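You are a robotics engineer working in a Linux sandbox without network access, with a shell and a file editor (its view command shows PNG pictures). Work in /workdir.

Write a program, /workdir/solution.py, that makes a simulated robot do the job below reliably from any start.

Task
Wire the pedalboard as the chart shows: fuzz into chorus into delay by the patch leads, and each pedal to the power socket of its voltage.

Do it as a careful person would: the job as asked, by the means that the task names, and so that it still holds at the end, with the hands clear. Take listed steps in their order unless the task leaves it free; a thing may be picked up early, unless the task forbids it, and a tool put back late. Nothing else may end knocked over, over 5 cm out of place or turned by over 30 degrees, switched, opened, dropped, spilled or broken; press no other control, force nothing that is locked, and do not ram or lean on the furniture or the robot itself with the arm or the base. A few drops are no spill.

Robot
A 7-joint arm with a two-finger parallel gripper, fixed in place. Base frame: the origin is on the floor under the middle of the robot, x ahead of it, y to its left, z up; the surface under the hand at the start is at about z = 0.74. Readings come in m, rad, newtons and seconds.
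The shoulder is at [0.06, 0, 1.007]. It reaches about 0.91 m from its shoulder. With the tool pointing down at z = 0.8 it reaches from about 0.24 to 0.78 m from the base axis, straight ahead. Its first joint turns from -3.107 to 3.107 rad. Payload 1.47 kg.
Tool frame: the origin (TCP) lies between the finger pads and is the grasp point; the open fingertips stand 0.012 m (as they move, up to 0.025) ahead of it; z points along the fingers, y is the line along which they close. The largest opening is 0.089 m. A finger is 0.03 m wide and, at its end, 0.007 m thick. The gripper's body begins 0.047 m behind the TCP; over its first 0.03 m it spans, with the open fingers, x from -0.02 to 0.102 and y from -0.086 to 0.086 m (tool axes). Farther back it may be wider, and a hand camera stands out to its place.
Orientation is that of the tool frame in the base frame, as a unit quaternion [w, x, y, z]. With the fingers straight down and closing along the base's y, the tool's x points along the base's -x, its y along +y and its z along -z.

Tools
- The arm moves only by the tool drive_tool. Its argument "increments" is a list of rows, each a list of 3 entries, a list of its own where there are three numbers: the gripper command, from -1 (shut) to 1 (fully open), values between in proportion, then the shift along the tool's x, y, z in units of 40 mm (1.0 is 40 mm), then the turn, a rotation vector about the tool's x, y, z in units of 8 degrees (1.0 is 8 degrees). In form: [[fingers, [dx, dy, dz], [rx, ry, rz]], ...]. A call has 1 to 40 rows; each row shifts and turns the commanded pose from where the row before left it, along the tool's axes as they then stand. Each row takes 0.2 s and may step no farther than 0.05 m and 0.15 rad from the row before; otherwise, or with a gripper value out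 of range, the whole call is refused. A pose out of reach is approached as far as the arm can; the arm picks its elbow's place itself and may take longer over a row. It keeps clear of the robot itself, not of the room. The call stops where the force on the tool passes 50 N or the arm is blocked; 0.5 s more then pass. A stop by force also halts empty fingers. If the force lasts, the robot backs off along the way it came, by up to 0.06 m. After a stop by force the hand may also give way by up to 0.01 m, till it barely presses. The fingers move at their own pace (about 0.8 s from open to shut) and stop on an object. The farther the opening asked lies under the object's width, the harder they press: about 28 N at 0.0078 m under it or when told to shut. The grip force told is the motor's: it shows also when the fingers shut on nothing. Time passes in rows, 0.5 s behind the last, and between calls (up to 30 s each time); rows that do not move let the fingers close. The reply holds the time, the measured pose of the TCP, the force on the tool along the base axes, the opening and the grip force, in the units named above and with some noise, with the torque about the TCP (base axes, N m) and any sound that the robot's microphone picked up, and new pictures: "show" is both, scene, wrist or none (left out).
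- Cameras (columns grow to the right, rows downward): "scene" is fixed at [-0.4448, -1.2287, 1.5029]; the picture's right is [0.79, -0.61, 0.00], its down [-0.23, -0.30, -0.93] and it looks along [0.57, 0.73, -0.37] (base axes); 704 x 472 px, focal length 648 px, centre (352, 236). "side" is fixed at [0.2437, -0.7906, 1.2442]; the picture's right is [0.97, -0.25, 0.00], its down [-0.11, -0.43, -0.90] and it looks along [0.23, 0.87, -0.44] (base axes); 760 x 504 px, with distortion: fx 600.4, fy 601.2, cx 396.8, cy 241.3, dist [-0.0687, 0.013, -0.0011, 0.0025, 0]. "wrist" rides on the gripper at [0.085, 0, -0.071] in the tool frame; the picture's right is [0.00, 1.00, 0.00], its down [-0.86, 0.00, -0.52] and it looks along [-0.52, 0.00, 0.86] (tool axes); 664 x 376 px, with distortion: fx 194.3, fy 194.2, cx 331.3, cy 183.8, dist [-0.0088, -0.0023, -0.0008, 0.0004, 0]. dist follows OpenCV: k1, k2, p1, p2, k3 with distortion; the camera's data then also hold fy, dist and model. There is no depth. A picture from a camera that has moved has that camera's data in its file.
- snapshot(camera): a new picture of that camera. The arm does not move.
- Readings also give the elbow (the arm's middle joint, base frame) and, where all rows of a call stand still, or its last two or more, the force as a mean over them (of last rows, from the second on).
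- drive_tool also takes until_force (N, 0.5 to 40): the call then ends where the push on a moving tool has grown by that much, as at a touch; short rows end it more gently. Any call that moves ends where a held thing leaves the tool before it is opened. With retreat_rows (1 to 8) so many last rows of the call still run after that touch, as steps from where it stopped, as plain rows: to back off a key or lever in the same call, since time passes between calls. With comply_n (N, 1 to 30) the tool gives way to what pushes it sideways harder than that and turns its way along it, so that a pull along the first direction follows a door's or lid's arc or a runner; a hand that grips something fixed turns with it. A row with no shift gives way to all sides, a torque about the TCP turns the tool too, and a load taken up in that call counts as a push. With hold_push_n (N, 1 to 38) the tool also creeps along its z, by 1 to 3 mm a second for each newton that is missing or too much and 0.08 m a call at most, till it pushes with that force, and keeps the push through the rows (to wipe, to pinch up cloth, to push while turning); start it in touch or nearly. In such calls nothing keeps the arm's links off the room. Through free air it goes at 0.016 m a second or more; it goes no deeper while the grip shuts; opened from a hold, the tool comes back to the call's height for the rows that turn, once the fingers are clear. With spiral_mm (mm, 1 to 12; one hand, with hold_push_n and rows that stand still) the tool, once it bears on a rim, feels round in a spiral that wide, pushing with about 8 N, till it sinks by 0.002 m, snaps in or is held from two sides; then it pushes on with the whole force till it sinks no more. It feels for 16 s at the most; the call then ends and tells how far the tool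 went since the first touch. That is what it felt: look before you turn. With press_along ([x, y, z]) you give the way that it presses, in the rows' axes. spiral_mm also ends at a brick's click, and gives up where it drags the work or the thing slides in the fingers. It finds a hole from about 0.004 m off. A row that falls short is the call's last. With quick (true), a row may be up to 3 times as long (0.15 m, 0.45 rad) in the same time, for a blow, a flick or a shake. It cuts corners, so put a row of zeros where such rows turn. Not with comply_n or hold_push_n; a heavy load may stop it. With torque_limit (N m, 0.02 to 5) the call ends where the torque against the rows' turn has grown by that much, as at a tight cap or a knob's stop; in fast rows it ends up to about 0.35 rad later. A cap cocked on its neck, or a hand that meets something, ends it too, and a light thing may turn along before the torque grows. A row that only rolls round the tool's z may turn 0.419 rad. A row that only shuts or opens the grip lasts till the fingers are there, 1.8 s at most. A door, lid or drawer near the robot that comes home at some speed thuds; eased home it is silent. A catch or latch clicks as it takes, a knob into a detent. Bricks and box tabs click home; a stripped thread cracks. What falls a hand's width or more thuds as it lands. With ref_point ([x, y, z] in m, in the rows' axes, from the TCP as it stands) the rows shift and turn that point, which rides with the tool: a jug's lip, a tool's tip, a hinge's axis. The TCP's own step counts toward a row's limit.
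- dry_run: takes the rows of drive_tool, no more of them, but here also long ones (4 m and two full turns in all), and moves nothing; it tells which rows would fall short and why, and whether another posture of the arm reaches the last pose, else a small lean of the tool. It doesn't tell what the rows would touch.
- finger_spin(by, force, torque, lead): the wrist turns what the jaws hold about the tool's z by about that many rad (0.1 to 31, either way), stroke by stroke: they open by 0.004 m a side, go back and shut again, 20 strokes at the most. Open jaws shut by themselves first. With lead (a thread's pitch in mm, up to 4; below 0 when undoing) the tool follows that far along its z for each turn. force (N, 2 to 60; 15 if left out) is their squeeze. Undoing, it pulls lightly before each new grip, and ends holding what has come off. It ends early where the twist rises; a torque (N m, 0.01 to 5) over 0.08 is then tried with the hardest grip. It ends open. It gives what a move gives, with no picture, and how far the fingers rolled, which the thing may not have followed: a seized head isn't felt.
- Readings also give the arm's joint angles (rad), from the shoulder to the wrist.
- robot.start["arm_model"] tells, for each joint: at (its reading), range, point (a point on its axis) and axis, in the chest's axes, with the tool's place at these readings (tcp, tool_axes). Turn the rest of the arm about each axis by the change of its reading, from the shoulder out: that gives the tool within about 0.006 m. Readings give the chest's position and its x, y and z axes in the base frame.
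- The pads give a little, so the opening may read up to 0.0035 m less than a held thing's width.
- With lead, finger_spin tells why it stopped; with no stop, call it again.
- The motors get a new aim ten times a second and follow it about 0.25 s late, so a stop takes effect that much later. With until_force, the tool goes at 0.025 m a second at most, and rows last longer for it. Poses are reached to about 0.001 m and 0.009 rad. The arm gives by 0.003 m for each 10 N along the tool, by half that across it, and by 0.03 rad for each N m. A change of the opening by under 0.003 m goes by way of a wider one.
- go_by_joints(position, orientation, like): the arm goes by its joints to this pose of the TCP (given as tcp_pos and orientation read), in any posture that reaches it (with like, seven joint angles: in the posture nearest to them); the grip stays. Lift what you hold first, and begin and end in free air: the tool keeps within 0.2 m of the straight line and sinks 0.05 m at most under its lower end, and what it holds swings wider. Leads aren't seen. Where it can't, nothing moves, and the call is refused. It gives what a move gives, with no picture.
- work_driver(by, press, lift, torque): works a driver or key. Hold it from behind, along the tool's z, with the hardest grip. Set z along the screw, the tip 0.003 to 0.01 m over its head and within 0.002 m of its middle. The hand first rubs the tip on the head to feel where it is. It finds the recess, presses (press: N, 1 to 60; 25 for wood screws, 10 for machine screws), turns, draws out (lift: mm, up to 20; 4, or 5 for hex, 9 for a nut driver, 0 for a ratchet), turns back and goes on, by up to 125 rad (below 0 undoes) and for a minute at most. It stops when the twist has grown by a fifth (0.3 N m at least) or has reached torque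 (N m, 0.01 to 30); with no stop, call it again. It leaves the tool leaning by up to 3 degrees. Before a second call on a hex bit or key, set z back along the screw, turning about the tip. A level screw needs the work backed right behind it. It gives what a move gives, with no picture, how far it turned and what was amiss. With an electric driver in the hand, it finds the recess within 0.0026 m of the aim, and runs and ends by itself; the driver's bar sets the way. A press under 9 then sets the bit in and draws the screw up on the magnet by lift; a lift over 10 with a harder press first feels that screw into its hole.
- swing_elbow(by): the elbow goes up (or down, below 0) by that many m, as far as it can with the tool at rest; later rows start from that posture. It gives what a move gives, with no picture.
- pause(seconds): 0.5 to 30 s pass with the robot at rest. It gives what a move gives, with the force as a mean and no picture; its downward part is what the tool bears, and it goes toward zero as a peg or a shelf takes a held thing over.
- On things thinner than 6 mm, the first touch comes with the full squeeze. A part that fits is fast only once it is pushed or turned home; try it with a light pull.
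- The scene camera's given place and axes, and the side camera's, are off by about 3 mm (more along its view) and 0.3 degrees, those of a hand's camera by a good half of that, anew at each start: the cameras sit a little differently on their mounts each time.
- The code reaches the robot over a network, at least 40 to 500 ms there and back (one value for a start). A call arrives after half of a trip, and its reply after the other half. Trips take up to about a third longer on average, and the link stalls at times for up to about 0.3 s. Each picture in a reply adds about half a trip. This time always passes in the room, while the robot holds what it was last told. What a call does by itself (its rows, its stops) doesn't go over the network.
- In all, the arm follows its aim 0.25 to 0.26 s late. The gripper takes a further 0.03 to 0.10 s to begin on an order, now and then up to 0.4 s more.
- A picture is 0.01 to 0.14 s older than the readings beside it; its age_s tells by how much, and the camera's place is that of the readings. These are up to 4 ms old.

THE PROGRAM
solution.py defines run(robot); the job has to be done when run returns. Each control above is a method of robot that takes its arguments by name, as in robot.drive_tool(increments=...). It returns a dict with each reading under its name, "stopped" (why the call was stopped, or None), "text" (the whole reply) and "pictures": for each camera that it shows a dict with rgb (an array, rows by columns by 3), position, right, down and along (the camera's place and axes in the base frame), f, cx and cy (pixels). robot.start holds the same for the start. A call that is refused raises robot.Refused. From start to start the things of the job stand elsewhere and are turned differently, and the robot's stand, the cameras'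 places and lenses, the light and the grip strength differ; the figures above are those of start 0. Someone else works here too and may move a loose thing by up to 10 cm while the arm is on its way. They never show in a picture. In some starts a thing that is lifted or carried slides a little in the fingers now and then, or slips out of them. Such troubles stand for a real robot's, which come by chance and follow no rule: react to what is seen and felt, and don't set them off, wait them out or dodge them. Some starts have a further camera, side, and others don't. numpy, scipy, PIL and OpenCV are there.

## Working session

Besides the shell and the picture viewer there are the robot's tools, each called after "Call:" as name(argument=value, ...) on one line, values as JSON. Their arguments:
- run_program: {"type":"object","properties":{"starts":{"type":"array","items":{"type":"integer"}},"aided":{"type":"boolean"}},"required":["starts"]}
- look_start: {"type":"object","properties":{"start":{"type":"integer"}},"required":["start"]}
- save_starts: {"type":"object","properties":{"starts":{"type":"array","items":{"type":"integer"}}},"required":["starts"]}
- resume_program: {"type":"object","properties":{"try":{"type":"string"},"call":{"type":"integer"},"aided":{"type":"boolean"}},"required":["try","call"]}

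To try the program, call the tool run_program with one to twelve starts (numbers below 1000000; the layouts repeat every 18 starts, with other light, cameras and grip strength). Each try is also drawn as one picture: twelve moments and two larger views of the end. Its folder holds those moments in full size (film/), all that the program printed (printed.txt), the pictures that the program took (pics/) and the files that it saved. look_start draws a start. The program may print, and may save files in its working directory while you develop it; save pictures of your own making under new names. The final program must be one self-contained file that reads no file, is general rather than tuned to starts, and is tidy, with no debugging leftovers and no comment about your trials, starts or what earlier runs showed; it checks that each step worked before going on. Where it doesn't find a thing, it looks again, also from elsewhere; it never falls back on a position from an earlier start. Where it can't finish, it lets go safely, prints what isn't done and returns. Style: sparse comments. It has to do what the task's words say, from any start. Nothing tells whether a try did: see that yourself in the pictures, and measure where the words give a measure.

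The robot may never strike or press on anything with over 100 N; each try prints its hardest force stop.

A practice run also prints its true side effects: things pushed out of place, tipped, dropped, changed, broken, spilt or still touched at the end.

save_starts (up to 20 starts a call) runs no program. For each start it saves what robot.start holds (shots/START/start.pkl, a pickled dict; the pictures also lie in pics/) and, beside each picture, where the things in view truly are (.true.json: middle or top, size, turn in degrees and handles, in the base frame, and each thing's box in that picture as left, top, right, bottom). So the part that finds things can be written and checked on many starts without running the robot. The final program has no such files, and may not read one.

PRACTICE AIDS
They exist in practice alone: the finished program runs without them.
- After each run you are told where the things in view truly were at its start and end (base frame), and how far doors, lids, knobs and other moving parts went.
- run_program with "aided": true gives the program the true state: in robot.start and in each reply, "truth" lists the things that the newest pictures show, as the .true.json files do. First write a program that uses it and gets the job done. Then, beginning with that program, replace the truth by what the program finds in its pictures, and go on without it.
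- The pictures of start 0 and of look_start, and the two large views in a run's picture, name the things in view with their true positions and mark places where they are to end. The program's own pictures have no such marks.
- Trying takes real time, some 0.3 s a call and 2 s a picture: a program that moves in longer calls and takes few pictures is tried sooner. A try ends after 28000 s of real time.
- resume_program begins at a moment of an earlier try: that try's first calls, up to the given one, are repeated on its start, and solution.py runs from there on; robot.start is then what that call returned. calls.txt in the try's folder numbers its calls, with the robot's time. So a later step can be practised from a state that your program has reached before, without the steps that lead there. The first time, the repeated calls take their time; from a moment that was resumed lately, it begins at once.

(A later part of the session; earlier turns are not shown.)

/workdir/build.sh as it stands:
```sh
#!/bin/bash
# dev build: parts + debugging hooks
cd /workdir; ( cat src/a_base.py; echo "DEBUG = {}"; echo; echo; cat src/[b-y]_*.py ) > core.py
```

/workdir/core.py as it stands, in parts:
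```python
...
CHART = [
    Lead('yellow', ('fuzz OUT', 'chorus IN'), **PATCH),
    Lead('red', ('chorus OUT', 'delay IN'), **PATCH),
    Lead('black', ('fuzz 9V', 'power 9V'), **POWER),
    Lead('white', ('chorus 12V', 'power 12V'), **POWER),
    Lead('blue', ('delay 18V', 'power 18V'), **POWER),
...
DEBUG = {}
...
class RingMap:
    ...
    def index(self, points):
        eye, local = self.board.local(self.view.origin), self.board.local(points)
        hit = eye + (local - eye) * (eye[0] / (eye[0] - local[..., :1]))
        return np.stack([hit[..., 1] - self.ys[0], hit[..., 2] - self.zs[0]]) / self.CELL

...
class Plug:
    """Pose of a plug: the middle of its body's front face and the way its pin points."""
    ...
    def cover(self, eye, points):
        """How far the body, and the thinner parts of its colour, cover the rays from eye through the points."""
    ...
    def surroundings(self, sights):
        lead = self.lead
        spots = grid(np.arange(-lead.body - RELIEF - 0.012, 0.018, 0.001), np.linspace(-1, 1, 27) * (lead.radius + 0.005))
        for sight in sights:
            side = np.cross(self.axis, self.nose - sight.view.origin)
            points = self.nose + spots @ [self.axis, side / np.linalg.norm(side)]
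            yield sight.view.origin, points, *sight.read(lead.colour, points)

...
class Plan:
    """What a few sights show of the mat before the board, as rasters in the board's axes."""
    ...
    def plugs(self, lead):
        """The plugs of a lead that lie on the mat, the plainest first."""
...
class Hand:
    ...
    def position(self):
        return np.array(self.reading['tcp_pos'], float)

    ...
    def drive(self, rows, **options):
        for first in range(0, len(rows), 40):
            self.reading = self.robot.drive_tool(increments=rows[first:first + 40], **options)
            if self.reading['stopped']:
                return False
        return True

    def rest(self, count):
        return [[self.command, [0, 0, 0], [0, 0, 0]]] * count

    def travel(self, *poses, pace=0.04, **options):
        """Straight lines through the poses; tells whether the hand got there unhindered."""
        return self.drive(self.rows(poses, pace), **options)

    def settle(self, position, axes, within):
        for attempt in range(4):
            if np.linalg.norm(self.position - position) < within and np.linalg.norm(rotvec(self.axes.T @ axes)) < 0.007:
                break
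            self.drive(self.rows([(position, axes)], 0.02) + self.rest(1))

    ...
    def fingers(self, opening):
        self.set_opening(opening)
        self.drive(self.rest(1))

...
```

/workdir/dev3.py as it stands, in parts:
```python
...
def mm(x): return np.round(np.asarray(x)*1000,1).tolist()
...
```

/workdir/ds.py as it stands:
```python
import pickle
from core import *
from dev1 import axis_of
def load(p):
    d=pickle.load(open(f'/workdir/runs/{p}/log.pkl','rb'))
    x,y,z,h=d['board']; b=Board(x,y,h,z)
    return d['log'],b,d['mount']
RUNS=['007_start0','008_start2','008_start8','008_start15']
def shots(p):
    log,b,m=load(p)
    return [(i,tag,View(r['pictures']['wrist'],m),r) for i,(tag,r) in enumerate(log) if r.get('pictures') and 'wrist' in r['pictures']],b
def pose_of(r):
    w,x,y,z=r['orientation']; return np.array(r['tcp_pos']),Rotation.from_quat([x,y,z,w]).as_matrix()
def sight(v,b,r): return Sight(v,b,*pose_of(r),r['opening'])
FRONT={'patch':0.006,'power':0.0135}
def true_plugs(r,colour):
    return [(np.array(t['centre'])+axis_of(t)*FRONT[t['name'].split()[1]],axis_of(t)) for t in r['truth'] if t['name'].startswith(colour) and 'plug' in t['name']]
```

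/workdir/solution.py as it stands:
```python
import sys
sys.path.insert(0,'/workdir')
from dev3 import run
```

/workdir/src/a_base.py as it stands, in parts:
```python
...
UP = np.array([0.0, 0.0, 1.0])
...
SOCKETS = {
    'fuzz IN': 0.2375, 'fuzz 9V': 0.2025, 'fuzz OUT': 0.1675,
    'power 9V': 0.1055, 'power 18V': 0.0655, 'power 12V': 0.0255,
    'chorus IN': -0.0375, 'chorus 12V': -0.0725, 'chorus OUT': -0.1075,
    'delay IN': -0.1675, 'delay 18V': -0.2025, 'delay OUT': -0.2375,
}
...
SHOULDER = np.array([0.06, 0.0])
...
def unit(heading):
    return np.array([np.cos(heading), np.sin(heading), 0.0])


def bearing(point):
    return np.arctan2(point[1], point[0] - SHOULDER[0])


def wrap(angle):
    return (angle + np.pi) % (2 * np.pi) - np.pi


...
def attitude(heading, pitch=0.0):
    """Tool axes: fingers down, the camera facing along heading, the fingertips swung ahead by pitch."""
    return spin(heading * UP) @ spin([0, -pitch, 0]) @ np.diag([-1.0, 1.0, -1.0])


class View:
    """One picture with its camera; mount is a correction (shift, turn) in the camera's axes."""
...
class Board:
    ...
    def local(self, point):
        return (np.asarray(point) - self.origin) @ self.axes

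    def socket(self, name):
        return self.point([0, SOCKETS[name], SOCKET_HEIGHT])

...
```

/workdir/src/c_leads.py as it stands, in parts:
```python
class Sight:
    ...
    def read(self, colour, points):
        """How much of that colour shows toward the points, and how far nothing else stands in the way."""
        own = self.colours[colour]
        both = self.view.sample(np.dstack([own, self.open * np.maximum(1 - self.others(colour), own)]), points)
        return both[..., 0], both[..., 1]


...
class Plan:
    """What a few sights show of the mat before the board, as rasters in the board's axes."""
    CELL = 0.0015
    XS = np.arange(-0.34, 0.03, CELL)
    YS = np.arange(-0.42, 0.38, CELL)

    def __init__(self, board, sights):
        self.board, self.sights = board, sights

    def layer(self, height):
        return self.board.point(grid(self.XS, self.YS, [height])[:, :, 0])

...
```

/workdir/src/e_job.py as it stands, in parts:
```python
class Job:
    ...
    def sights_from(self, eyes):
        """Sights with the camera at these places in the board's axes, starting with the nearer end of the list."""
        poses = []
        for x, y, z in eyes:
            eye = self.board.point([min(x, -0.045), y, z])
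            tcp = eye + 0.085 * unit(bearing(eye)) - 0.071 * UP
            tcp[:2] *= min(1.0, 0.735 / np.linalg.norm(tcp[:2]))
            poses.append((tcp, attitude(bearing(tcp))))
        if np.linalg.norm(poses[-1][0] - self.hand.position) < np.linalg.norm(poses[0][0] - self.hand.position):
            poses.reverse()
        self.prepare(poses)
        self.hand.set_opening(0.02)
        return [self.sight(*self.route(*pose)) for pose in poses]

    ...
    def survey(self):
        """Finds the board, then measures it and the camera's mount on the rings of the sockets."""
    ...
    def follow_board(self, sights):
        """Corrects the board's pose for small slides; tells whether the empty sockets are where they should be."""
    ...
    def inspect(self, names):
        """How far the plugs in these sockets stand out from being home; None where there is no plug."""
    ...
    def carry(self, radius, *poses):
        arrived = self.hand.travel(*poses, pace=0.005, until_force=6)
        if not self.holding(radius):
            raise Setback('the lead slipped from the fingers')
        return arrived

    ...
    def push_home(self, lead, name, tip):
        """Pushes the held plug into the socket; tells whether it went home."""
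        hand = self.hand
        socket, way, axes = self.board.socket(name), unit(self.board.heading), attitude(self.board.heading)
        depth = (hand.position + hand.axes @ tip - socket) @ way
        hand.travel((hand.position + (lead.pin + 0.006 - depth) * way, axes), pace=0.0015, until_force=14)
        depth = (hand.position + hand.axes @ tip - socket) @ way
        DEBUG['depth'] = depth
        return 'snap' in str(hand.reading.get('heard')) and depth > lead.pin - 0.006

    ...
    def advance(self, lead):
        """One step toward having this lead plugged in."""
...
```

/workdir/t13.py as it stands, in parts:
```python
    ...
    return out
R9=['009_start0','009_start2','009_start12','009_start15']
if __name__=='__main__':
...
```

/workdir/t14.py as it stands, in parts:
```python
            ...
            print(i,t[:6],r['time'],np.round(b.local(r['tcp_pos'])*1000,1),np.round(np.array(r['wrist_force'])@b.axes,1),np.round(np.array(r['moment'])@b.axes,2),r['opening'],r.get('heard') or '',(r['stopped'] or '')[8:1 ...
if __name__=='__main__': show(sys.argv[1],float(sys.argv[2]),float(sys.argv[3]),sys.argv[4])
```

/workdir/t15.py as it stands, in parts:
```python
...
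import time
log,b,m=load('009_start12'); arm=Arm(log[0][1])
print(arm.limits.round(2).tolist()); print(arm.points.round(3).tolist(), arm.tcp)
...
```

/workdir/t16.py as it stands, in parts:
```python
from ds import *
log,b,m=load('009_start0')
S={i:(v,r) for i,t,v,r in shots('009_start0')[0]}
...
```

View /workdir/tmp/a.png

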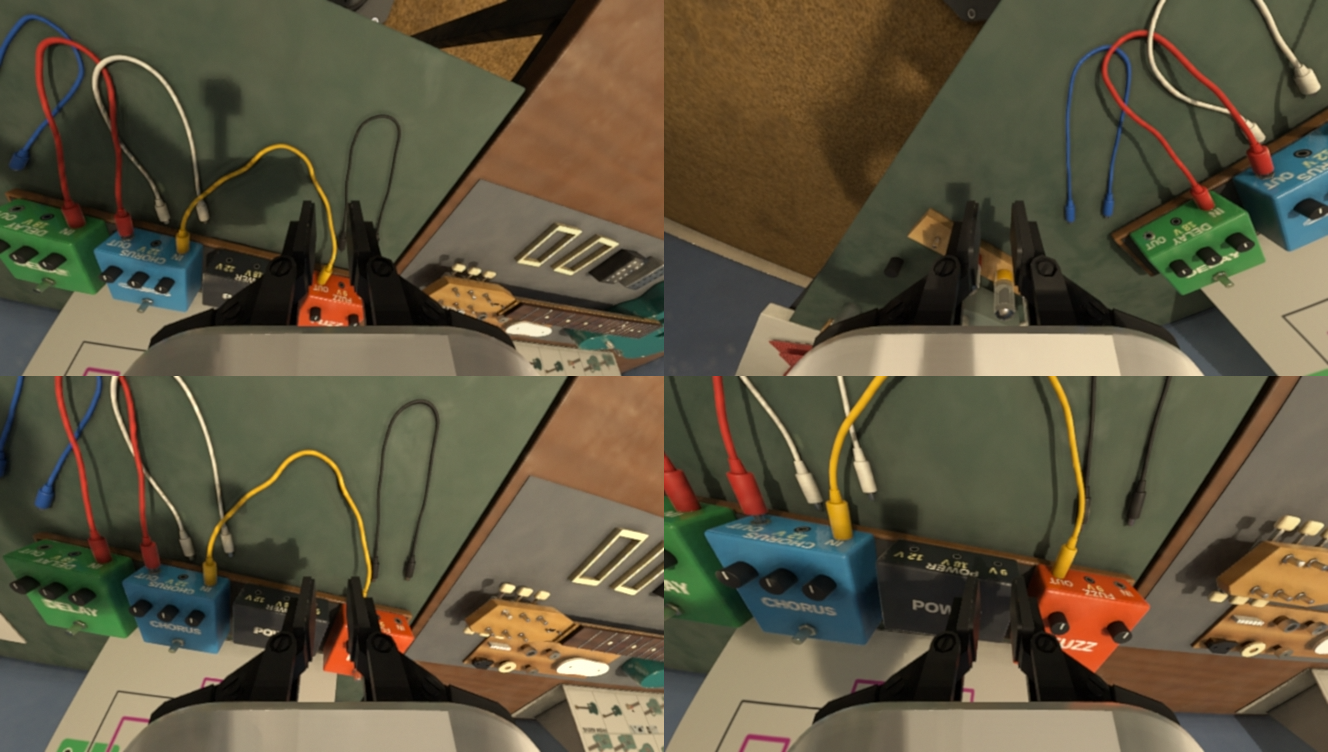

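```bash
cd /workdir; cat > t17.py <<'E'
from ds import *
import sys
R9=['009_start0','009_start2','009_start12','009_start15']
def cases(runs=R9):
    for p in runs:
        log,b,m=load(p)
        for i,(t,r) in enumerate(log):
            if t=='note' and r['kind']=='choose':
                x,y,z,h=r['board']; bb=Board(x,y,h,z)
                prev=[q for tt,q in log[max(0,i-8):i] if tt=='locate' and q.get('pictures')][-3:]
                nxt=[q for tt,q in log[i+1:i+6] if tt=='take' and q.get('pictures')][:1]
                mk=lambda q:sight(View(q['pictures']['wrist'],m),bb,q)
                yield p,i,r,bb,prev,nxt,mk
def fitted(self,sights,bench,sr):
    def pose(x): return Plug(self.lead,self.nose+x[:3],self.heading+x[3],self.rise+x[4])
    def misses(x):
        plug=pose(x)
        low=plug.middle[2]-np.hypot(plug.rise,0.02)*self.lead.body/2
        flat=[(low-bench-self.lead.radius)/0.0015,plug.rise/sr]
        return np.concatenate([flat]+[((np.maximum(*plug.cover(eye,points))-own)*known).ravel() for eye,points,own,known in patches])
    patches=list(self.surroundings(sights))
    return pose(least_squares(misses,np.zeros(5),x_scale=[0.002]*3+[0.1]*2,ftol=1e-3,max_nfev=15).x)
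if __name__=='__main__':
  rows=[]
  for p,i,r,b,prev,nxt,mk in cases():
    lead=next(l for l in CHART if l.colour==r['colour'])
    S=[mk(q) for q in prev]; S2=[mk(q) for q in nxt]
    T=true_plugs(prev[-1],lead.colour)+true_plugs(prev[1],lead.colour)
    for plug in Plan(b,S).plugs(lead)[:2]:
        n,a=min(T,key=lambda t:np.linalg.norm(t[0]-plug.nose))
        if np.linalg.norm(n-plug.nose)>0.006: continue
        near=np.linalg.norm(r['spot']-plug.middle)<0.02
        q=fitted(plug,S+(S2 if near else []),b.origin[2],0.2)
        rows.append((CHART.index(lead),np.arcsin(a[2]),plug.rise,q.rise,(plug.middle[2]-(n-a*lead.body/2)[2])*1000,near))
        if abs(rows[-1][1])>0.03 or abs(q.rise)>0.06: print(p,i,lead.colour,np.round(rows[-1][1:],2))
  rows=np.array(rows,float)
  for k in range(5):
    R=rows[rows[:,0]==k]; print(CHART[k].colour,len(R),'old',(R[:,2]-R[:,1]).mean().round(3),(R[:,2]-R[:,1]).std().round(3),'new',(R[:,3]-R[:,1]).mean().round(3),(R[:,3]-R[:,1]).std().round(3),'z',R[:,4].mean().round(2),R[:,4].std().round(2))
E
time python3 t17.py
```

```text
009_start0 356 white [-0.    0.04  0.06  1.21  0.  ]
009_start0 438 white [-0.    0.07  0.13  2.75  0.  ]
009_start0 448 white [-0.    0.07  0.11  2.43  0.  ]
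009_start0 457 white [-0.    0.07  0.11  2.36  0.  ]
009_start0 470 white [-0.07 -0.03 -0.03  0.38  0.  ]
009_start0 483 white [-0.26 -0.2  -0.22  1.19  1.  ]
009_start0 544 blue [-0.14 -0.08 -0.1   1.37  1.  ]
009_start0 585 blue [-0.07 -0.04 -0.05  0.41  0.  ]
009_start0 599 blue [-0.12 -0.06 -0.08  0.56  1.  ]
009_start0 641 blue [-0.07 -0.04 -0.04  0.39  1.  ]
009_start2 198 white [-0.    0.04  0.1   1.03  0.  ]
009_start2 208 white [-0.    0.05  0.09  0.73  0.  ]
009_start2 219 white [-0.    0.05  0.09  0.63  0.  ]
009_start2 228 white [-0.    0.03  0.08  1.08  0.  ]
009_start2 237 white [-0.    0.05  0.09  0.92  0.  ]
009_start2 247 white [-0.    0.04  0.08  0.81  0.  ]
009_start2 256 white [-0.    0.04  0.07  0.76  0.  ]
009_start2 266 white [-0.    0.05  0.09  0.73  0.  ]
009_start12 183 white [-0.    0.08  0.13  2.73  0.  ]
009_start15 42 yellow [-0.    0.05  0.06  0.57  1.  ]
yellow 14 old 0.026 0.017 new 0.035 0.02 z -0.16 0.65
red 17 old 0.021 0.012 new 0.025 0.014 z 0.38 0.53
black 11 old 0.012 0.014 new 0.016 0.02 z 0.34 0.63
white 34 old 0.034 0.019 new 0.055 0.036 z 1.08 0.66
blue 17 old 0.03 0.014 new 0.035 0.011 z 0.47 0.48
real	1m34.043s
user	1m33.764s
sys	0m0.720s
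```

```bash
cd /workdir; python3 - <<'E'
import re
p='src/e_job.py'; s=open(p).read()
s=s.replace("""            tcp[:2] *= min(1.0, 0.735 / np.linalg.norm(tcp[:2]))
""","""            tcp[:2] = SHOULDER + unit(bearing(tcp))[:2] * np.clip(np.linalg.norm(tcp[:2] - SHOULDER), 0.27, 0.68)
""")
s=s.replace("return 'snap' in str(hand.reading.get('heard')) and depth > lead.pin - 0.006","return 'snap' in str(hand.reading.get('heard'))")
open(p,'w').write(s)
p='src/c_leads.py'; s=open(p).read()
s=s.replace("XS = np.arange(-0.34, 0.03, CELL)","XS = np.arange(-0.30, 0.03, CELL)")
open(p,'w').write(s)
E
./build.sh
cat > dev4.py <<'E'
import dev3, random
from dev3 import *
def plug_in(self, plug, name):
    hand, lead, board = self.hand, plug.lead, self.board
    self._lead=lead
    ahead = -hand.axes[:, 0] * [1, 1, 0]
    reach = (plug.nose - hand.position) @ ahead + lead.pin
    tip = hand.axes.T @ (reach * ahead + (board.origin[2] + lead.radius - hand.position[2]) * UP)
    DEBUG['tip'] = tip
    aside = np.copysign(0.04, board.local(hand.position)[1] - SOCKETS[name])
    raised = np.r_[hand.position[:2], board.origin[2] + 0.085]
    if not self.carry(lead.radius, (raised, hand.axes), self.pose(-reach - 0.035, SOCKETS[name] + aside, 0.085)): return False
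    if not self.follow_board([self.sight()]): return False
    way, axes = unit(self.board.heading), attitude(self.board.heading)
    mouth = self.board.socket(name) - axes @ tip
    if not self.carry(lead.radius, (mouth - 0.012 * way + 0.026 * UP, axes), (mouth - 0.008 * way, axes)): return False
    def state():
        d=(hand.position+hand.axes@tip-self.board.socket(name))@self.board.axes
        return 'tip %s pitch %.2f yaw %.2f %s F %s M %.2f'%(mm(d),np.arcsin(-hand.axes[2,0]),wrap(np.arctan2(-hand.axes[1,0],-hand.axes[0,0])-self.board.heading),hand.reading.get('heard') or '-',(np.array(hand.reading['wrist_force'])@self.board.axes).round(0).tolist(),(np.array(hand.reading['moment'])@self.board.axes)[1])
    snapped=lambda:'snap' in str(hand.reading.get('heard'))
    k=(self.seed+self.count); self.count+=1
    err=[('tilt',-0.14),('z',0.003),('tilt',0.14),('y',0.003),('tilt',-0.14)][k%5]
    order=[['C','S','L'],['S','L','C'],['L','C','S']][(k//5+k)%3]
    for strat in ['P']+order:
        R=attitude(self.board.heading,err[1]*(err[0]=='tilt'))
        centre=tip*[0,1,1]
        pos=mouth+axes@centre-R@centre-0.004*way+UP*err[1]*(err[0]=='z')+self.board.axes[:,1]*err[1]*(err[0]=='y')
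        hand.settle(pos,R,0.0008); t0=hand.reading['time']
        if strat=='P': hand.travel((hand.position+(lead.pin+0.010)*way,R),pace=0.0015,until_force=14)
        if strat=='C': hand.drive(hand.rest(30),hold_push_n=14,comply_n=2,press_along=(hand.axes.T@way).tolist())
        if strat=='S': hand.drive(hand.rest(10),hold_push_n=14,spiral_mm=5,press_along=(hand.axes.T@way).tolist())
        if strat=='L':
            hand.travel((hand.position+(lead.pin+0.010)*way,R),pace=0.0015,until_force=8)
            hand.fingers(2*lead.radius-0.0032); g=hand.reading['grip_force']
            if not snapped(): hand.travel((hand.position+lead.pin*way,R),pace=0.0015,until_force=14)
            strat+='%.0f'%g
        print('   X',lead.colour,err,strat,'%.0fs'%(hand.reading['time']-t0),state(),(hand.reading['stopped'] or '')[:60] if strat[0] in 'CS' else '')
        if snapped(): return True
        hand.fingers(0)
        if not hand.travel((hand.position-((hand.position-mouth)@way+0.008)*way,hand.axes),pace=0.002,until_force=9):
            print('   X stuck',state()); return True
    hand.settle(mouth-0.004*way,axes,0.0008)
    return self.push_home(lead,name,tip)
Job.plug_in=plug_in
def work(self):
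    self.seed=int(self.robot.start['pictures']['wrist']['rgb'].sum())%15; self.count=0
    self.survey()
    for lead in (CHART[2],CHART[4],CHART[3],CHART[0],CHART[1]):
        for attempt in range(3):
            if all(name in self.filled for name in lead.sockets): break
            try: self.advance(lead)
            except Setback as setback: print(f'{lead.colour} lead: {setback}')
    self.inspect([name for lead in CHART for name in lead.sockets])
Job.work=work
def run(robot):
    dev3.run(robot); print('.'*2500)
E
echo "import sys; sys.path.insert(0,'/workdir')
from dev4 import run" > solution.py
```

```text
(no output)
```

Call:
run_program(starts=[1,3,4,5], aided=true)

```text
start 1: the program ran to its end; ended at 811 s after 306 calls; force stops 0; side effects: none; picture: runs/010_start1/film.png
truly, at the start (base frame, m): yellow patch lead middle [0.372, 0.174, 0.743]; yellow patch plug middle [0.5, 0.155, 0.747], turned -109.0 degrees; yellow patch plug middle [0.481, 0.107, 0.747], turned -111.0 degrees; red patch lead middle [0.386, -0.085, 0.743]; red patch plug middle [0.514, -0.099, 0.747], turned -108.0 degrees; red patch plug middle [0.498, -0.149, 0.747], turned -108.0 degrees; black power lead middle [0.322, 0.25, 0.742]; black power plug middle [0.439, 0.257, 0.746], turned -99.0 degrees; black power plug middle [0.427, 0.208, 0.746], turned -103.0 degrees; white power lead middle [0.35, 0.003, 0.742]; white power plug middle [0.459, 0.041, 0.746], turned -84.0 degrees; white power plug middle [0.465, -0.01, 0.746], turned -84.0 degrees; blue power lead middle [0.316, -0.215, 0.742]; blue power plug middle [0.418, -0.16, 0.746], turned -75.0 degrees; blue power plug middle [0.432, -0.21, 0.746], turned -75.0 degrees; pedalboard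 middle [0.649, 0.026, 0.781], turned -90.0 degrees
truly, at the end (base frame, m): yellow patch lead middle [0.42, 0.037, 0.753]; yellow patch plug middle [0.468, 0.182, 0.747], turned -44.0 degrees; yellow patch plug middle [0.575, -0.009, 0.778], turned -90.0 degrees; red patch lead middle [0.442, -0.119, 0.756]; red patch plug middle [0.554, -0.079, 0.774], turned -90.0 degrees; red patch plug middle [0.576, -0.139, 0.778], turned -90.0 degrees; black power lead middle [0.487, 0.188, 0.767]; black power plug middle [0.561, 0.231, 0.777], turned -90.0 degrees; black power plug middle [0.564, 0.134, 0.778], turned -90.0 degrees; white power lead middle [0.338, -0.006, 0.743]; white power plug middle [0.429, 0.04, 0.746], turned -86.0 degrees; white power plug middle [0.465, -0.01, 0.746], turned -84.0 degrees; blue power lead middle [0.481, -0.041, 0.762]; blue power plug middle [0.566, 0.093, 0.778], turned -88.0 degrees; blue power plug middle [0.568, -0.174, 0.778], turned -90.0 degrees; string nut middle [0.627, 0.505, 0.753], turned 0.0 degrees
.................................................................................................................................................................................................................................................................................................................................................................................................................................................................................................................................................................................................................................................................................................................................................................................................................................................................................................................................................................................................................................................................................................................................................................................................................................................................................................................................................................................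..................................................................................................................................................................................................................................................................................................................................................................................................................................................................................................................................................................................................................................................................................................................................................................................................................................................................................................................................................................................................................................................................................................................................................................................................................

start 3: the program ran to its end; ended at 682 s after 277 calls; force stops 0; side effects: none; picture: runs/010_start3/film.png
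truly, at the start (base frame, m): yellow patch lead middle [0.356, 0.375, 0.743]; yellow patch plug middle [0.397, 0.497, 0.747], turned -30.0 degrees; yellow patch plug middle [0.442, 0.471, 0.747], turned -30.0 degrees; red patch lead middle [0.448, 0.266, 0.743]; red patch plug middle [0.536, 0.36, 0.747], turned -55.0 degrees; red patch plug middle [0.566, 0.318, 0.747], turned -55.0 degrees; black power lead middle [0.236, 0.548, 0.742]; black power plug middle [0.333, 0.61, 0.746], turned -70.0 degrees; black power plug middle [0.351, 0.562, 0.746], turned -70.0 degrees; white power lead middle [0.427, 0.353, 0.742]; white power plug middle [0.494, 0.447, 0.746], turned -48.0 degrees; white power plug middle [0.529, 0.409, 0.746], turned -48.0 degrees; blue power lead middle [0.548, 0.226, 0.742]; blue power plug middle [0.624, 0.313, 0.746], turned -54.0 degrees; blue power plug middle [0.654, 0.271, 0.746], turned -54.0 degrees
truly, at the end (base frame, m): yellow patch lead middle [0.371, 0.431, 0.753]; yellow patch plug middle [0.247, 0.575, 0.747], turned 28.0 degrees; yellow patch plug middle [0.543, 0.463, 0.778], turned -46.0 degrees; red patch lead middle [0.507, 0.291, 0.747]; red patch plug middle [0.574, 0.398, 0.769], turned -45.0 degrees; red patch plug middle [0.618, 0.354, 0.772], turned -45.0 degrees; black power lead middle [0.314, 0.535, 0.757]; black power plug middle [0.368, 0.63, 0.778], turned -48.0 degrees; black power plug middle [0.438, 0.562, 0.778], turned -47.0 degrees; white power lead middle [0.45, 0.388, 0.752]; white power plug middle [0.491, 0.497, 0.768], turned -39.0 degrees; white power plug middle [0.562, 0.433, 0.778], turned -46.0 degrees; blue power lead middle [0.508, 0.379, 0.768]; blue power plug middle [0.466, 0.532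, 0.778], turned -45.0 degrees; blue power plug middle [0.646, 0.336, 0.777], turned -50.0 degrees; pedalboard middle [0.573, 0.54, 0.781], turned -46.0 degrees
...............................................................................................................................................................................................................................................................................................................................................................................................................................................................................................................................................................................................................................................................................................................................................................................................................................................................................................................................................................................................................................................................................................................................................................................................................................................................................................................................................................................................................................................................................................................................................................................................................................................................................................................................................................................................................................................................................................................................................................................................................................................................................................................................................................................................................................................................................................................................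....................................................................................................................................................................................................................................................................

start 4: the program ran to its end; ended at 760 s after 306 calls; force stops 0; side effects: none; picture: runs/010_start4/film.png
truly, at the start (base frame, m): yellow patch lead middle [0.205, 0.375, 0.743]; yellow patch plug middle [0.256, 0.493, 0.747], turned -35.0 degrees; yellow patch plug middle [0.298, 0.463, 0.747], turned -35.0 degrees; red patch lead middle [0.247, 0.305, 0.743]; red patch plug middle [0.329, 0.404, 0.747], turned -52.0 degrees; red patch plug middle [0.361, 0.363, 0.747], turned -52.0 degrees; black power lead middle [0.156, 0.503, 0.742]; black power plug middle [0.223, 0.598, 0.746], turned -48.0 degrees; black power plug middle [0.257, 0.559, 0.746], turned -48.0 degrees; white power lead middle [0.314, 0.413, 0.743]; white power plug middle [0.377, 0.512, 0.746], turned -53.0 degrees; white power plug middle [0.408, 0.47, 0.746], turned -53.0 degrees; blue power lead middle [0.393, 0.334, 0.742]; blue power plug middle [0.484, 0.407, 0.746], turned -68.0 degrees; blue power plug middle [0.503, 0.359, 0.746], turned -68.0 degrees
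truly, at the end (base frame, m): yellow patch lead middle [0.377, 0.361, 0.754]; yellow patch plug middle [0.273, 0.48, 0.747], turned 30.0 degrees; yellow patch plug middle [0.485, 0.457, 0.778], turned -44.0 degrees; red patch lead middle [0.443, 0.304, 0.755]; red patch plug middle [0.578, 0.366, 0.778], turned -45.0 degrees; red patch plug middle [0.387, 0.407, 0.747], turned 15.0 degrees; black power lead middle [0.27, 0.501, 0.758]; black power plug middle [0.309, 0.62, 0.778], turned -44.0 degrees; black power plug middle [0.374, 0.549, 0.776], turned -45.0 degrees; white power lead middle [0.404, 0.368, 0.753]; white power plug middle [0.431, 0.489, 0.772], turned -39.0 degrees; white power plug middle [0.502, 0.425, 0.777], turned -45.0 degrees; blue power lead middle [0.443, 0.366, 0.758]; blue power plug middle [0.406, 0.524, 0.778], turned -44.0 degrees; blue power plug middle [0.593, 0.333, 0.776], turned -47.0 degrees; pedalboard middle [0.512, 0.535, 0.781], turned -44.0 degrees
.............................................................................................................................................................................................................................................................................................................................................................................................................................................................................................................................................................................................................................................................................................................................................................................................................................................................................................................................................................................................................................................................................................................................................................................................................................................................................................................................................................................................................................................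......................................................................................................................................................................................................................................................................................................................................................................................................................................................................................................................................................................................................................................................................................................................................................................................................................................................................................................................................................................................................................................................................................................................................................

start 5: the program ran to its end; ended at 835 s after 338 calls; force stops 0; side effects: none; picture: runs/010_start5/film.png
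truly, at the start (base frame, m): yellow patch lead middle [0.144, 0.402, 0.744]; yellow patch plug middle [0.261, 0.46, 0.747], turned -76.0 degrees; yellow patch plug middle [0.27, 0.405, 0.747], turned -74.0 degrees; red patch lead middle [0.35, 0.259, 0.743]; red patch plug middle [0.444, 0.346, 0.747], turned -59.0 degrees; red patch plug middle [0.471, 0.301, 0.747], turned -59.0 degrees; black power lead middle [0.085, 0.49, 0.742]; black power plug middle [0.178, 0.559, 0.746], turned -66.0 degrees; black power plug middle [0.198, 0.511, 0.746], turned -66.0 degrees; white power lead middle [0.243, 0.388, 0.742]; white power plug middle [0.336, 0.451, 0.746], turned -75.0 degrees; white power plug middle [0.361, 0.403, 0.746], turned -68.0 degrees; blue power lead middle [0.426, 0.144, 0.742]; blue power plug middle [0.495, 0.237, 0.746], turned -50.0 degrees; blue power plug middle [0.529, 0.197, 0.746], turned -50.0 degrees; pedalboard middle [0.491, 0.473, 0.781], turned -45.0 degrees
truly, at the end (base frame, m): yellow patch lead middle [0.201, 0.416, 0.749]; yellow patch plug middle [0.301, 0.528, 0.777], turned -47.0 degrees; yellow patch plug middle [0.325, 0.375, 0.747], turned -86.0 degrees; red patch lead middle [0.425, 0.234, 0.751]; red patch plug middle [0.494, 0.328, 0.792], turned -52.0 degrees; red patch plug middle [0.538, 0.291, 0.778], turned -47.0 degrees; black power lead middle [0.243, 0.446, 0.748]; black power plug middle [0.195, 0.589, 0.746], turned 3.0 degrees; black power plug middle [0.359, 0.483, 0.746], turned 10.0 degrees; white power lead middle [0.355, 0.329, 0.759]; white power plug middle [0.405, 0.43, 0.779], turned -45.0 degrees; white power plug middle [0.475, 0.362, 0.778], turned -47.0 degrees; blue power lead middle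 [0.366, 0.298, 0.757]; blue power plug middle [0.38, 0.461, 0.778], turned -44.0 degrees; blue power plug middle [0.502, 0.224, 0.75], turned -82.0 degrees; string nut middle [0.122, 0.836, 0.753], turned 45.0 degrees
.....................................................................................................................................................................................................................................................................................................................................................................................................................................................................................................................................................................................................................................................................................................................................................................................................................................................................................................................................................................................................................................................................................................................................................................................................................................................................................................................................................................................................................................................................................................................................................................................................................................................................................................................................................................................................................................................................................................................................................................................................................................................................................................................................................................................................................................................................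..............................................................................................................................................................................................................................................................................................................................
```

```bash
cd /workdir; for s in 1 3 4 5; do echo == $s; grep -E '   X|push' runs/010_start$s/printed.txt | cut -c5-190 | sed "s/stopped in row/sir/; s/[()',]//g"; done
```

```text
== 1
 black tilt -0.14 P 3s tip [0.3 0.6 -3.8] pitch -0.15 yaw 0.00 - F [-3.0 1.0 1.0] M 0.03 
 black tilt -0.14 S 4s tip [5.1 0.3 -1.6] pitch -0.17 yaw 0.01 - F [1.0 -0.0 -1.0] M -0.02 sir 10: it sank and bears again or is held from 
 black tilt -0.14 L7 6s tip [5.8 0.5 -5.5] pitch -0.15 yaw 0.00 - F [-8.0 -1.0 0.0] M 0.14 
 black tilt -0.14 C 7s tip [9.3 0.5 -4.9] pitch -0.15 yaw 0.00 - F [-17.0 -1.0 2.0] M -0.06 
 stuck tip [8.8 0.5 -4.8] pitch -0.15 yaw 0.01 - F [1.0 0.0 -3.0] M 0.06
 black tilt -0.14 P 3s tip [0.3 0.4 -4.5] pitch -0.15 yaw -0.00 - F [-2.0 -1.0 -0.0] M 0.06 
 black tilt -0.14 C 7s tip [0.6 0.7 -4.6] pitch -0.25 yaw -0.00 - F [-13.0 -1.0 4.0] M 0.28 
 black tilt -0.14 S 5s tip [4.9 0.6 -1.0] pitch -0.17 yaw 0.01 - F [-1.0 -1.0 -0.0] M 0.00 sir 10: it sank and bears again or is held from 
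 black tilt -0.14 L7 6s tip [5.9 0.4 -5.9] pitch -0.16 yaw -0.01 - F [-8.0 -1.0 1.0] M 0.18 
0   push False depth 10.6 None no stop
 blue z 0.003 P 4s tip [9.0 0.8 0.4] pitch -0.01 yaw -0.00 snap F [0.0 -1.0 -3.0] M 0.03 
 blue tilt 0.14 P 4s tip [10.2 0.6 1.4] pitch 0.13 yaw 0.00 snap F [0.0 1.0 -2.0] M 0.08 
 yellow y 0.003 P 6s tip [30.9 1.1 -0.5] pitch -0.01 yaw -0.00 snap F [-2.0 -2.0 2.0] M -0.02 
 yellow tilt -0.14 P 3s tip [-0.2 1.4 -9.5] pitch -0.15 yaw 0.01 - F [-2.0 -0.0 -0.0] M 0.10 
 yellow tilt -0.14 S 13s tip [9.0 1.3 -1.3] pitch -0.16 yaw 0.01 - F [-1.0 1.0 0.0] M -0.15 sir 10: it sank and bears again or is held from 
 yellow tilt -0.14 L10 8s tip [23.1 1.3 -9.6] pitch -0.15 yaw 0.00 - F [-12.0 -0.0 2.0] M 0.26 
 yellow tilt -0.14 C 7s tip [23.3 1.9 -13.7] pitch -0.25 yaw 0.00 - F [-12.0 0.0 2.0] M 0.24 
7   push False depth 25.0 None sir 25
 red tilt -0.14 P 3s tip [0.9 0.6 -8.7] pitch -0.15 yaw 0.01 - F [-2.0 -0.0 0.0] M 0.05 
 red tilt -0.14 C 7s tip [1.0 0.1 -7.5] pitch -0.23 yaw -0.00 - F [-13.0 1.0 3.0] M 0.19 
 red tilt -0.14 S 6s tip [11.6 0.8 -2.5] pitch -0.15 yaw -0.00 - F [-1.0 0.0 -1.0] M -0.08 sir 10: it sank and bears again or is held from 
 stuck tip [10.0 0.6 -2.5] pitch -0.15 yaw -0.00 - F [-4.0 -0.0 2.0] M -0.05
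 red z 0.003 P 6s tip [31.1 0.7 -0.2] pitch -0.01 yaw 0.00 snap F [0.0 0.0 -3.0] M -0.02 
== 3
 black z 0.003 P 4s tip [9.4 0.4 0.2] pitch -0.02 yaw 0.00 snap F [-1.0 -1.0 -0.0] M 0.06 
 black tilt 0.14 P 3s tip [6.8 0.5 0.4] pitch 0.13 yaw 0.00 - F [1.0 0.0 -0.0] M 0.01 
 stuck tip [6.4 0.4 0.3] pitch 0.13 yaw 0.00 - F [-0.0 -0.0 -0.0] M 0.01
 blue y 0.003 P 4s tip [9.7 0.5 -0.2] pitch -0.01 yaw -0.00 snap F [-3.0 -2.0 1.0] M 0.05 
 blue tilt -0.14 P 2s tip [1.0 -0.7 -4.2] pitch -0.15 yaw 0.00 - F [-2.0 1.0 -1.0] M 0.07 
 blue tilt -0.14 S 18s tip [4.5 0.4 0.4] pitch -0.15 yaw -0.01 - F [-3.0 -1.0 -4.0] M 0.12 
 stuck tip [4.0 0.5 0.4] pitch -0.15 yaw -0.00 - F [-4.0 -1.0 -1.0] M 0.06
 white tilt -0.14 P 2s tip [0.6 0.2 -4.6] pitch -0.15 yaw -0.00 - F [-3.0 -0.0 1.0] M 0.04 
 white tilt -0.14 C 7s tip [4.8 0.6 -0.8] pitch -0.23 yaw -0.00 - F [-11.0 0.0 2.0] M 0.24 
 stuck tip [2.9 0.5 -0.5] pitch -0.21 yaw 0.00 - F [-4.0 -0.0 1.0] M 0.09
 white z 0.003 P 4s tip [10.0 0.6 0.5] pitch -0.01 yaw 0.00 snap F [-10.0 0.0 0.0] M 0.17 
 yellow tilt 0.14 P 3s tip [0.5 0.1 6.6] pitch 0.14 yaw -0.00 - F [-1.0 -1.0 1.0] M 0.01 
 yellow tilt 0.14 L7 8s tip [31.2 0.1 8.5] pitch 0.14 yaw -0.00 - F [-1.0 1.0 1.0] M 0.01 
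 yellow tilt 0.14 C 7s tip [40.5 2.2 9.5] pitch 0.11 yaw -0.00 - F [-14.0 0.0 1.0] M 0.19 
 stuck tip [40.4 0.4 10.7] pitch 0.12 yaw 0.00 - F [-1.0 0.0 -1.0] M 0.02
 yellow y 0.003 P 6s tip [30.5 0.7 -0.5] pitch -0.01 yaw -0.00 snap F [-2.0 -4.0 0.0] M 0.03 
 red tilt -0.14 P 3s tip [0.1 0.5 -8.6] pitch -0.15 yaw 0.00 - F [-3.0 -0.0 -1.0] M 0.09 
 red tilt -0.14 S 8s tip [9.7 0.7 -0.8] pitch -0.15 yaw 0.01 - F [-2.0 1.0 0.0] M -0.14 sir 10: it sank and bears again or is held from 
 stuck tip [8.7 0.9 -0.9] pitch -0.15 yaw 0.01 - F [-4.0 1.0 2.0] M 0.06
 red tilt -0.14 P 2s tip [0.8 -0.4 -7.8] pitch -0.15 yaw 0.00 - F [-2.0 0.0 0.0] M -0.02 
 red tilt -0.14 C 7s tip [0.9 -0.1 -9.1] pitch -0.23 yaw 0.00 - F [-15.0 1.0 4.0] M 0.26 
 red tilt -0.14 S 9s tip [9.9 0.4 -0.8] pitch -0.15 yaw 0.02 - F [-1.0 1.0 -0.0] M -0.11 sir 10: it sank and bears again or is held from 
 stuck tip [9.0 0.5 -1.1] pitch -0.15 yaw 0.02 - F [-2.0 0.0 -0.0] M 0.01
== 4
 black tilt -0.14 P 2s tip [1.3 0.4 -4.6] pitch -0.15 yaw 0.01 - F [-2.0 -0.0 1.0] M 0.01 
 black tilt -0.14 C 7s tip [2.0 0.9 -5.0] pitch -0.27 yaw 0.00 - F [-16.0 -1.0 5.0] M 0.32 
 black tilt -0.14 S 12s tip [6.5 -0.1 -1.0] pitch -0.19 yaw -0.02 - F [-1.0 1.0 1.0] M -0.04 sir 10: it sank and bears again or is held from 
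 black tilt -0.14 L7 6s tip [8.7 0.2 -4.9] pitch -0.15 yaw -0.00 - F [-8.0 -2.0 2.0] M 0.11 
1   push False depth 9.8 None no stop
 black z 0.003 P 4s tip [11.2 -0.3 0.4] pitch -0.01 yaw -0.00 snap F [-11.0 -3.0 -1.0] M 0.19 
 blue tilt 0.14 P 3s tip [7.7 -0.6 0.6] pitch 0.12 yaw -0.00 - F [5.0 -1.0 -1.0] M 0.01 
 blue tilt 0.14 L7 5s tip [7.9 -0.8 1.5] pitch 0.14 yaw 0.00 - F [-9.0 -1.0 -1.0] M 0.21 
 stuck tip [7.3 -0.3 1.5] pitch 0.15 yaw 0.01 - F [-3.0 -3.0 -3.0] M 0.12
 blue y 0.003 P 2s tip [0.6 2.3 -1.0] pitch -0.01 yaw -0.00 - F [-2.0 0.0 1.0] M 0.04 
 blue y 0.003 C 7s tip [0.9 3.3 -1.0] pitch -0.09 yaw 0.00 - F [-12.0 -0.0 3.0] M 0.26 
 blue y 0.003 S 5s tip [9.6 -0.7 -0.8] pitch -0.05 yaw -0.01 snap F [0.0 -1.0 -1.0] M 0.01 sir 10: it sank and bears again or is held from 
 white tilt -0.14 P 2s tip [0.9 0.2 -2.8] pitch -0.14 yaw 0.01 - F [-2.0 -0.0 1.0] M -0.01 
 white tilt -0.14 S 11s tip [5.6 -0.8 -0.2] pitch -0.18 yaw 0.01 - F [-0.0 0.0 -0.0] M -0.03 sir 10: it sank and bears again or is held from 
 white tilt -0.14 L7 6s tip [6.6 -0.5 -5.3] pitch -0.15 yaw -0.00 - F [-9.0 -0.0 0.0] M 0.21 
 white tilt -0.14 C 7s tip [9.4 -0.7 -1.7] pitch -0.15 yaw 0.00 - F [-15.0 0.0 1.0] M -0.08 
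9   push False depth 11.9 None no stop
 white tilt -0.14 P 2s tip [0.2 0.3 -4.4] pitch -0.15 yaw 0.00 - F [-3.0 0.0 -1.0] M 0.08 
 white tilt -0.14 C 7s tip [4.5 -0.7 -0.5] pitch -0.23 yaw -0.00 - F [-11.0 1.0 1.0] M 0.20 
 stuck tip [2.5 -0.6 -0.2] pitch -0.22 yaw -0.00 - F [-2.0 2.0 -1.0] M 0.04
 yellow z 0.003 P 6s tip [30.2 -0.6 -0.3] pitch -0.01 yaw -0.00 snap F [-3.0 -0.0 -1.0] M 0.01 
 red tilt 0.14 P 2s tip [0.7 -0.4 6.0] pitch 0.13 yaw -0.00 - F [-1.0 -0.0 0.0] M 0.01 
 red tilt 0.14 L9 8s tip [31.9 -1.1 8.0] pitch 0.14 yaw -0.00 - F [-2.0 -0.0 2.0] M -0.02 
 red tilt 0.14 C 7s tip [33.4 -0.2 5.6] pitch 0.09 yaw -0.00 - F [-14.0 1.0 3.0] M 0.23 
 red tilt 0.14 S 20s tip [33.4 6.8 10.4] pitch 0.12 yaw 0.01 - F [-9.0 5.0 -5.0] M 0.31 
3   push False depth 34.4 None no stop
 red y 0.003 P 6s tip [30.4 -0.5 -0.6] pitch -0.01 yaw -0.01 snap F [-1.0 -0.0 0.0] M -0.07 
== 5
 black tilt -0.14 P 2s tip [1.0 0.6 -2.7] pitch -0.14 yaw 0.00 - F [-3.0 -0.0 1.0] M 0.04 
 black tilt -0.14 C 7s tip [0.8 0.2 -4.3] pitch -0.25 yaw -0.00 - F [-14.0 -0.0 3.0] M 0.26 
 black tilt -0.14 S 6s tip [5.6 0.2 -0.9] pitch -0.18 yaw -0.00 - F [0.0 1.0 0.0] M -0.01 sir 10: it sank and bears again or is held from 
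 black tilt -0.14 L6 6s tip [6.9 0.1 -5.0] pitch -0.15 yaw 0.00 - F [-8.0 -0.0 3.0] M -0.02 
9   push False depth 9.5 None no stop
 blue z 0.003 P 4s tip [10.1 0.6 0.7] pitch -0.01 yaw -0.00 snap F [0.0 0.0 -3.0] M 0.00 
 blue tilt 0.14 P 4s tip [9.0 0.4 0.9] pitch 0.12 yaw 0.00 - F [3.0 -0.0 -1.0] M -0.00 
 stuck tip [5.9 0.6 0.9] pitch 0.12 yaw 0.00 - F [-6.0 -0.0 2.0] M 0.05
 white y 0.003 P 4s tip [9.7 0.8 -0.7] pitch -0.01 yaw -0.00 snap F [-2.0 -1.0 0.0] M 0.01 
 white tilt -0.14 P 2s tip [0.7 0.8 -4.3] pitch -0.14 yaw 0.00 - F [-3.0 0.0 -0.0] M 0.07 
 white tilt -0.14 S 11s tip [5.2 0.5 -1.6] pitch -0.19 yaw 0.01 - F [0.0 -1.0 0.0] M 0.00 sir 10: it sank and bears again or is held from 
 white tilt -0.14 L6 5s tip [7.5 0.6 -5.7] pitch -0.14 yaw -0.00 - F [-9.0 1.0 1.0] M 0.09 
 white tilt -0.14 C 7s tip [7.7 0.5 -5.4] pitch -0.16 yaw 0.01 - F [-13.0 0.0 0.0] M 0.04 
2   push False depth 8.7 None no stop
 yellow tilt -0.14 P 2s tip [0.1 0.3 -8.0] pitch -0.14 yaw 0.00 - F [-1.0 -1.0 0.0] M 0.04 
 yellow tilt -0.14 C 7s tip [0.3 2.8 -11.8] pitch -0.25 yaw 0.01 - F [-16.0 -1.0 4.0] M 0.28 
 yellow tilt -0.14 S 13s tip [10.1 0.4 -3.9] pitch -0.18 yaw 0.00 - F [-3.0 -1.0 -0.0] M -0.01 sir 10: it sank and bears again or is held from 
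 stuck tip [9.8 0.2 -3.8] pitch -0.18 yaw -0.00 - F [-1.0 1.0 -0.0] M -0.13
 red z 0.003 P 5s tip [21.6 0.7 -0.7] pitch -0.02 yaw -0.00 - F [1.0 1.0 -5.0] M 0.10 
 stuck tip [10.3 2.4 1.7] pitch 0.00 yaw -0.00 - F [-7.0 2.0 -1.0] M -0.19
 red tilt 0.14 P 3s tip [0.9 -1.0 6.1] pitch 0.14 yaw -0.00 - F [-1.0 -0.0 -1.0] M 0.06 
 red tilt 0.14 L9 8s tip [31.5 -0.9 8.4] pitch 0.14 yaw 0.00 - F [-2.0 -1.0 0.0] M 0.01 
 red tilt 0.14 C 7s tip [40.4 -0.8 7.3] pitch 0.10 yaw 0.00 - F [-14.0 0.0 1.0] M 0.24 
 stuck tip [40.5 0.2 8.5] pitch 0.10 yaw -0.00 - F [-1.0 -0.0 -1.0] M 0.06
```

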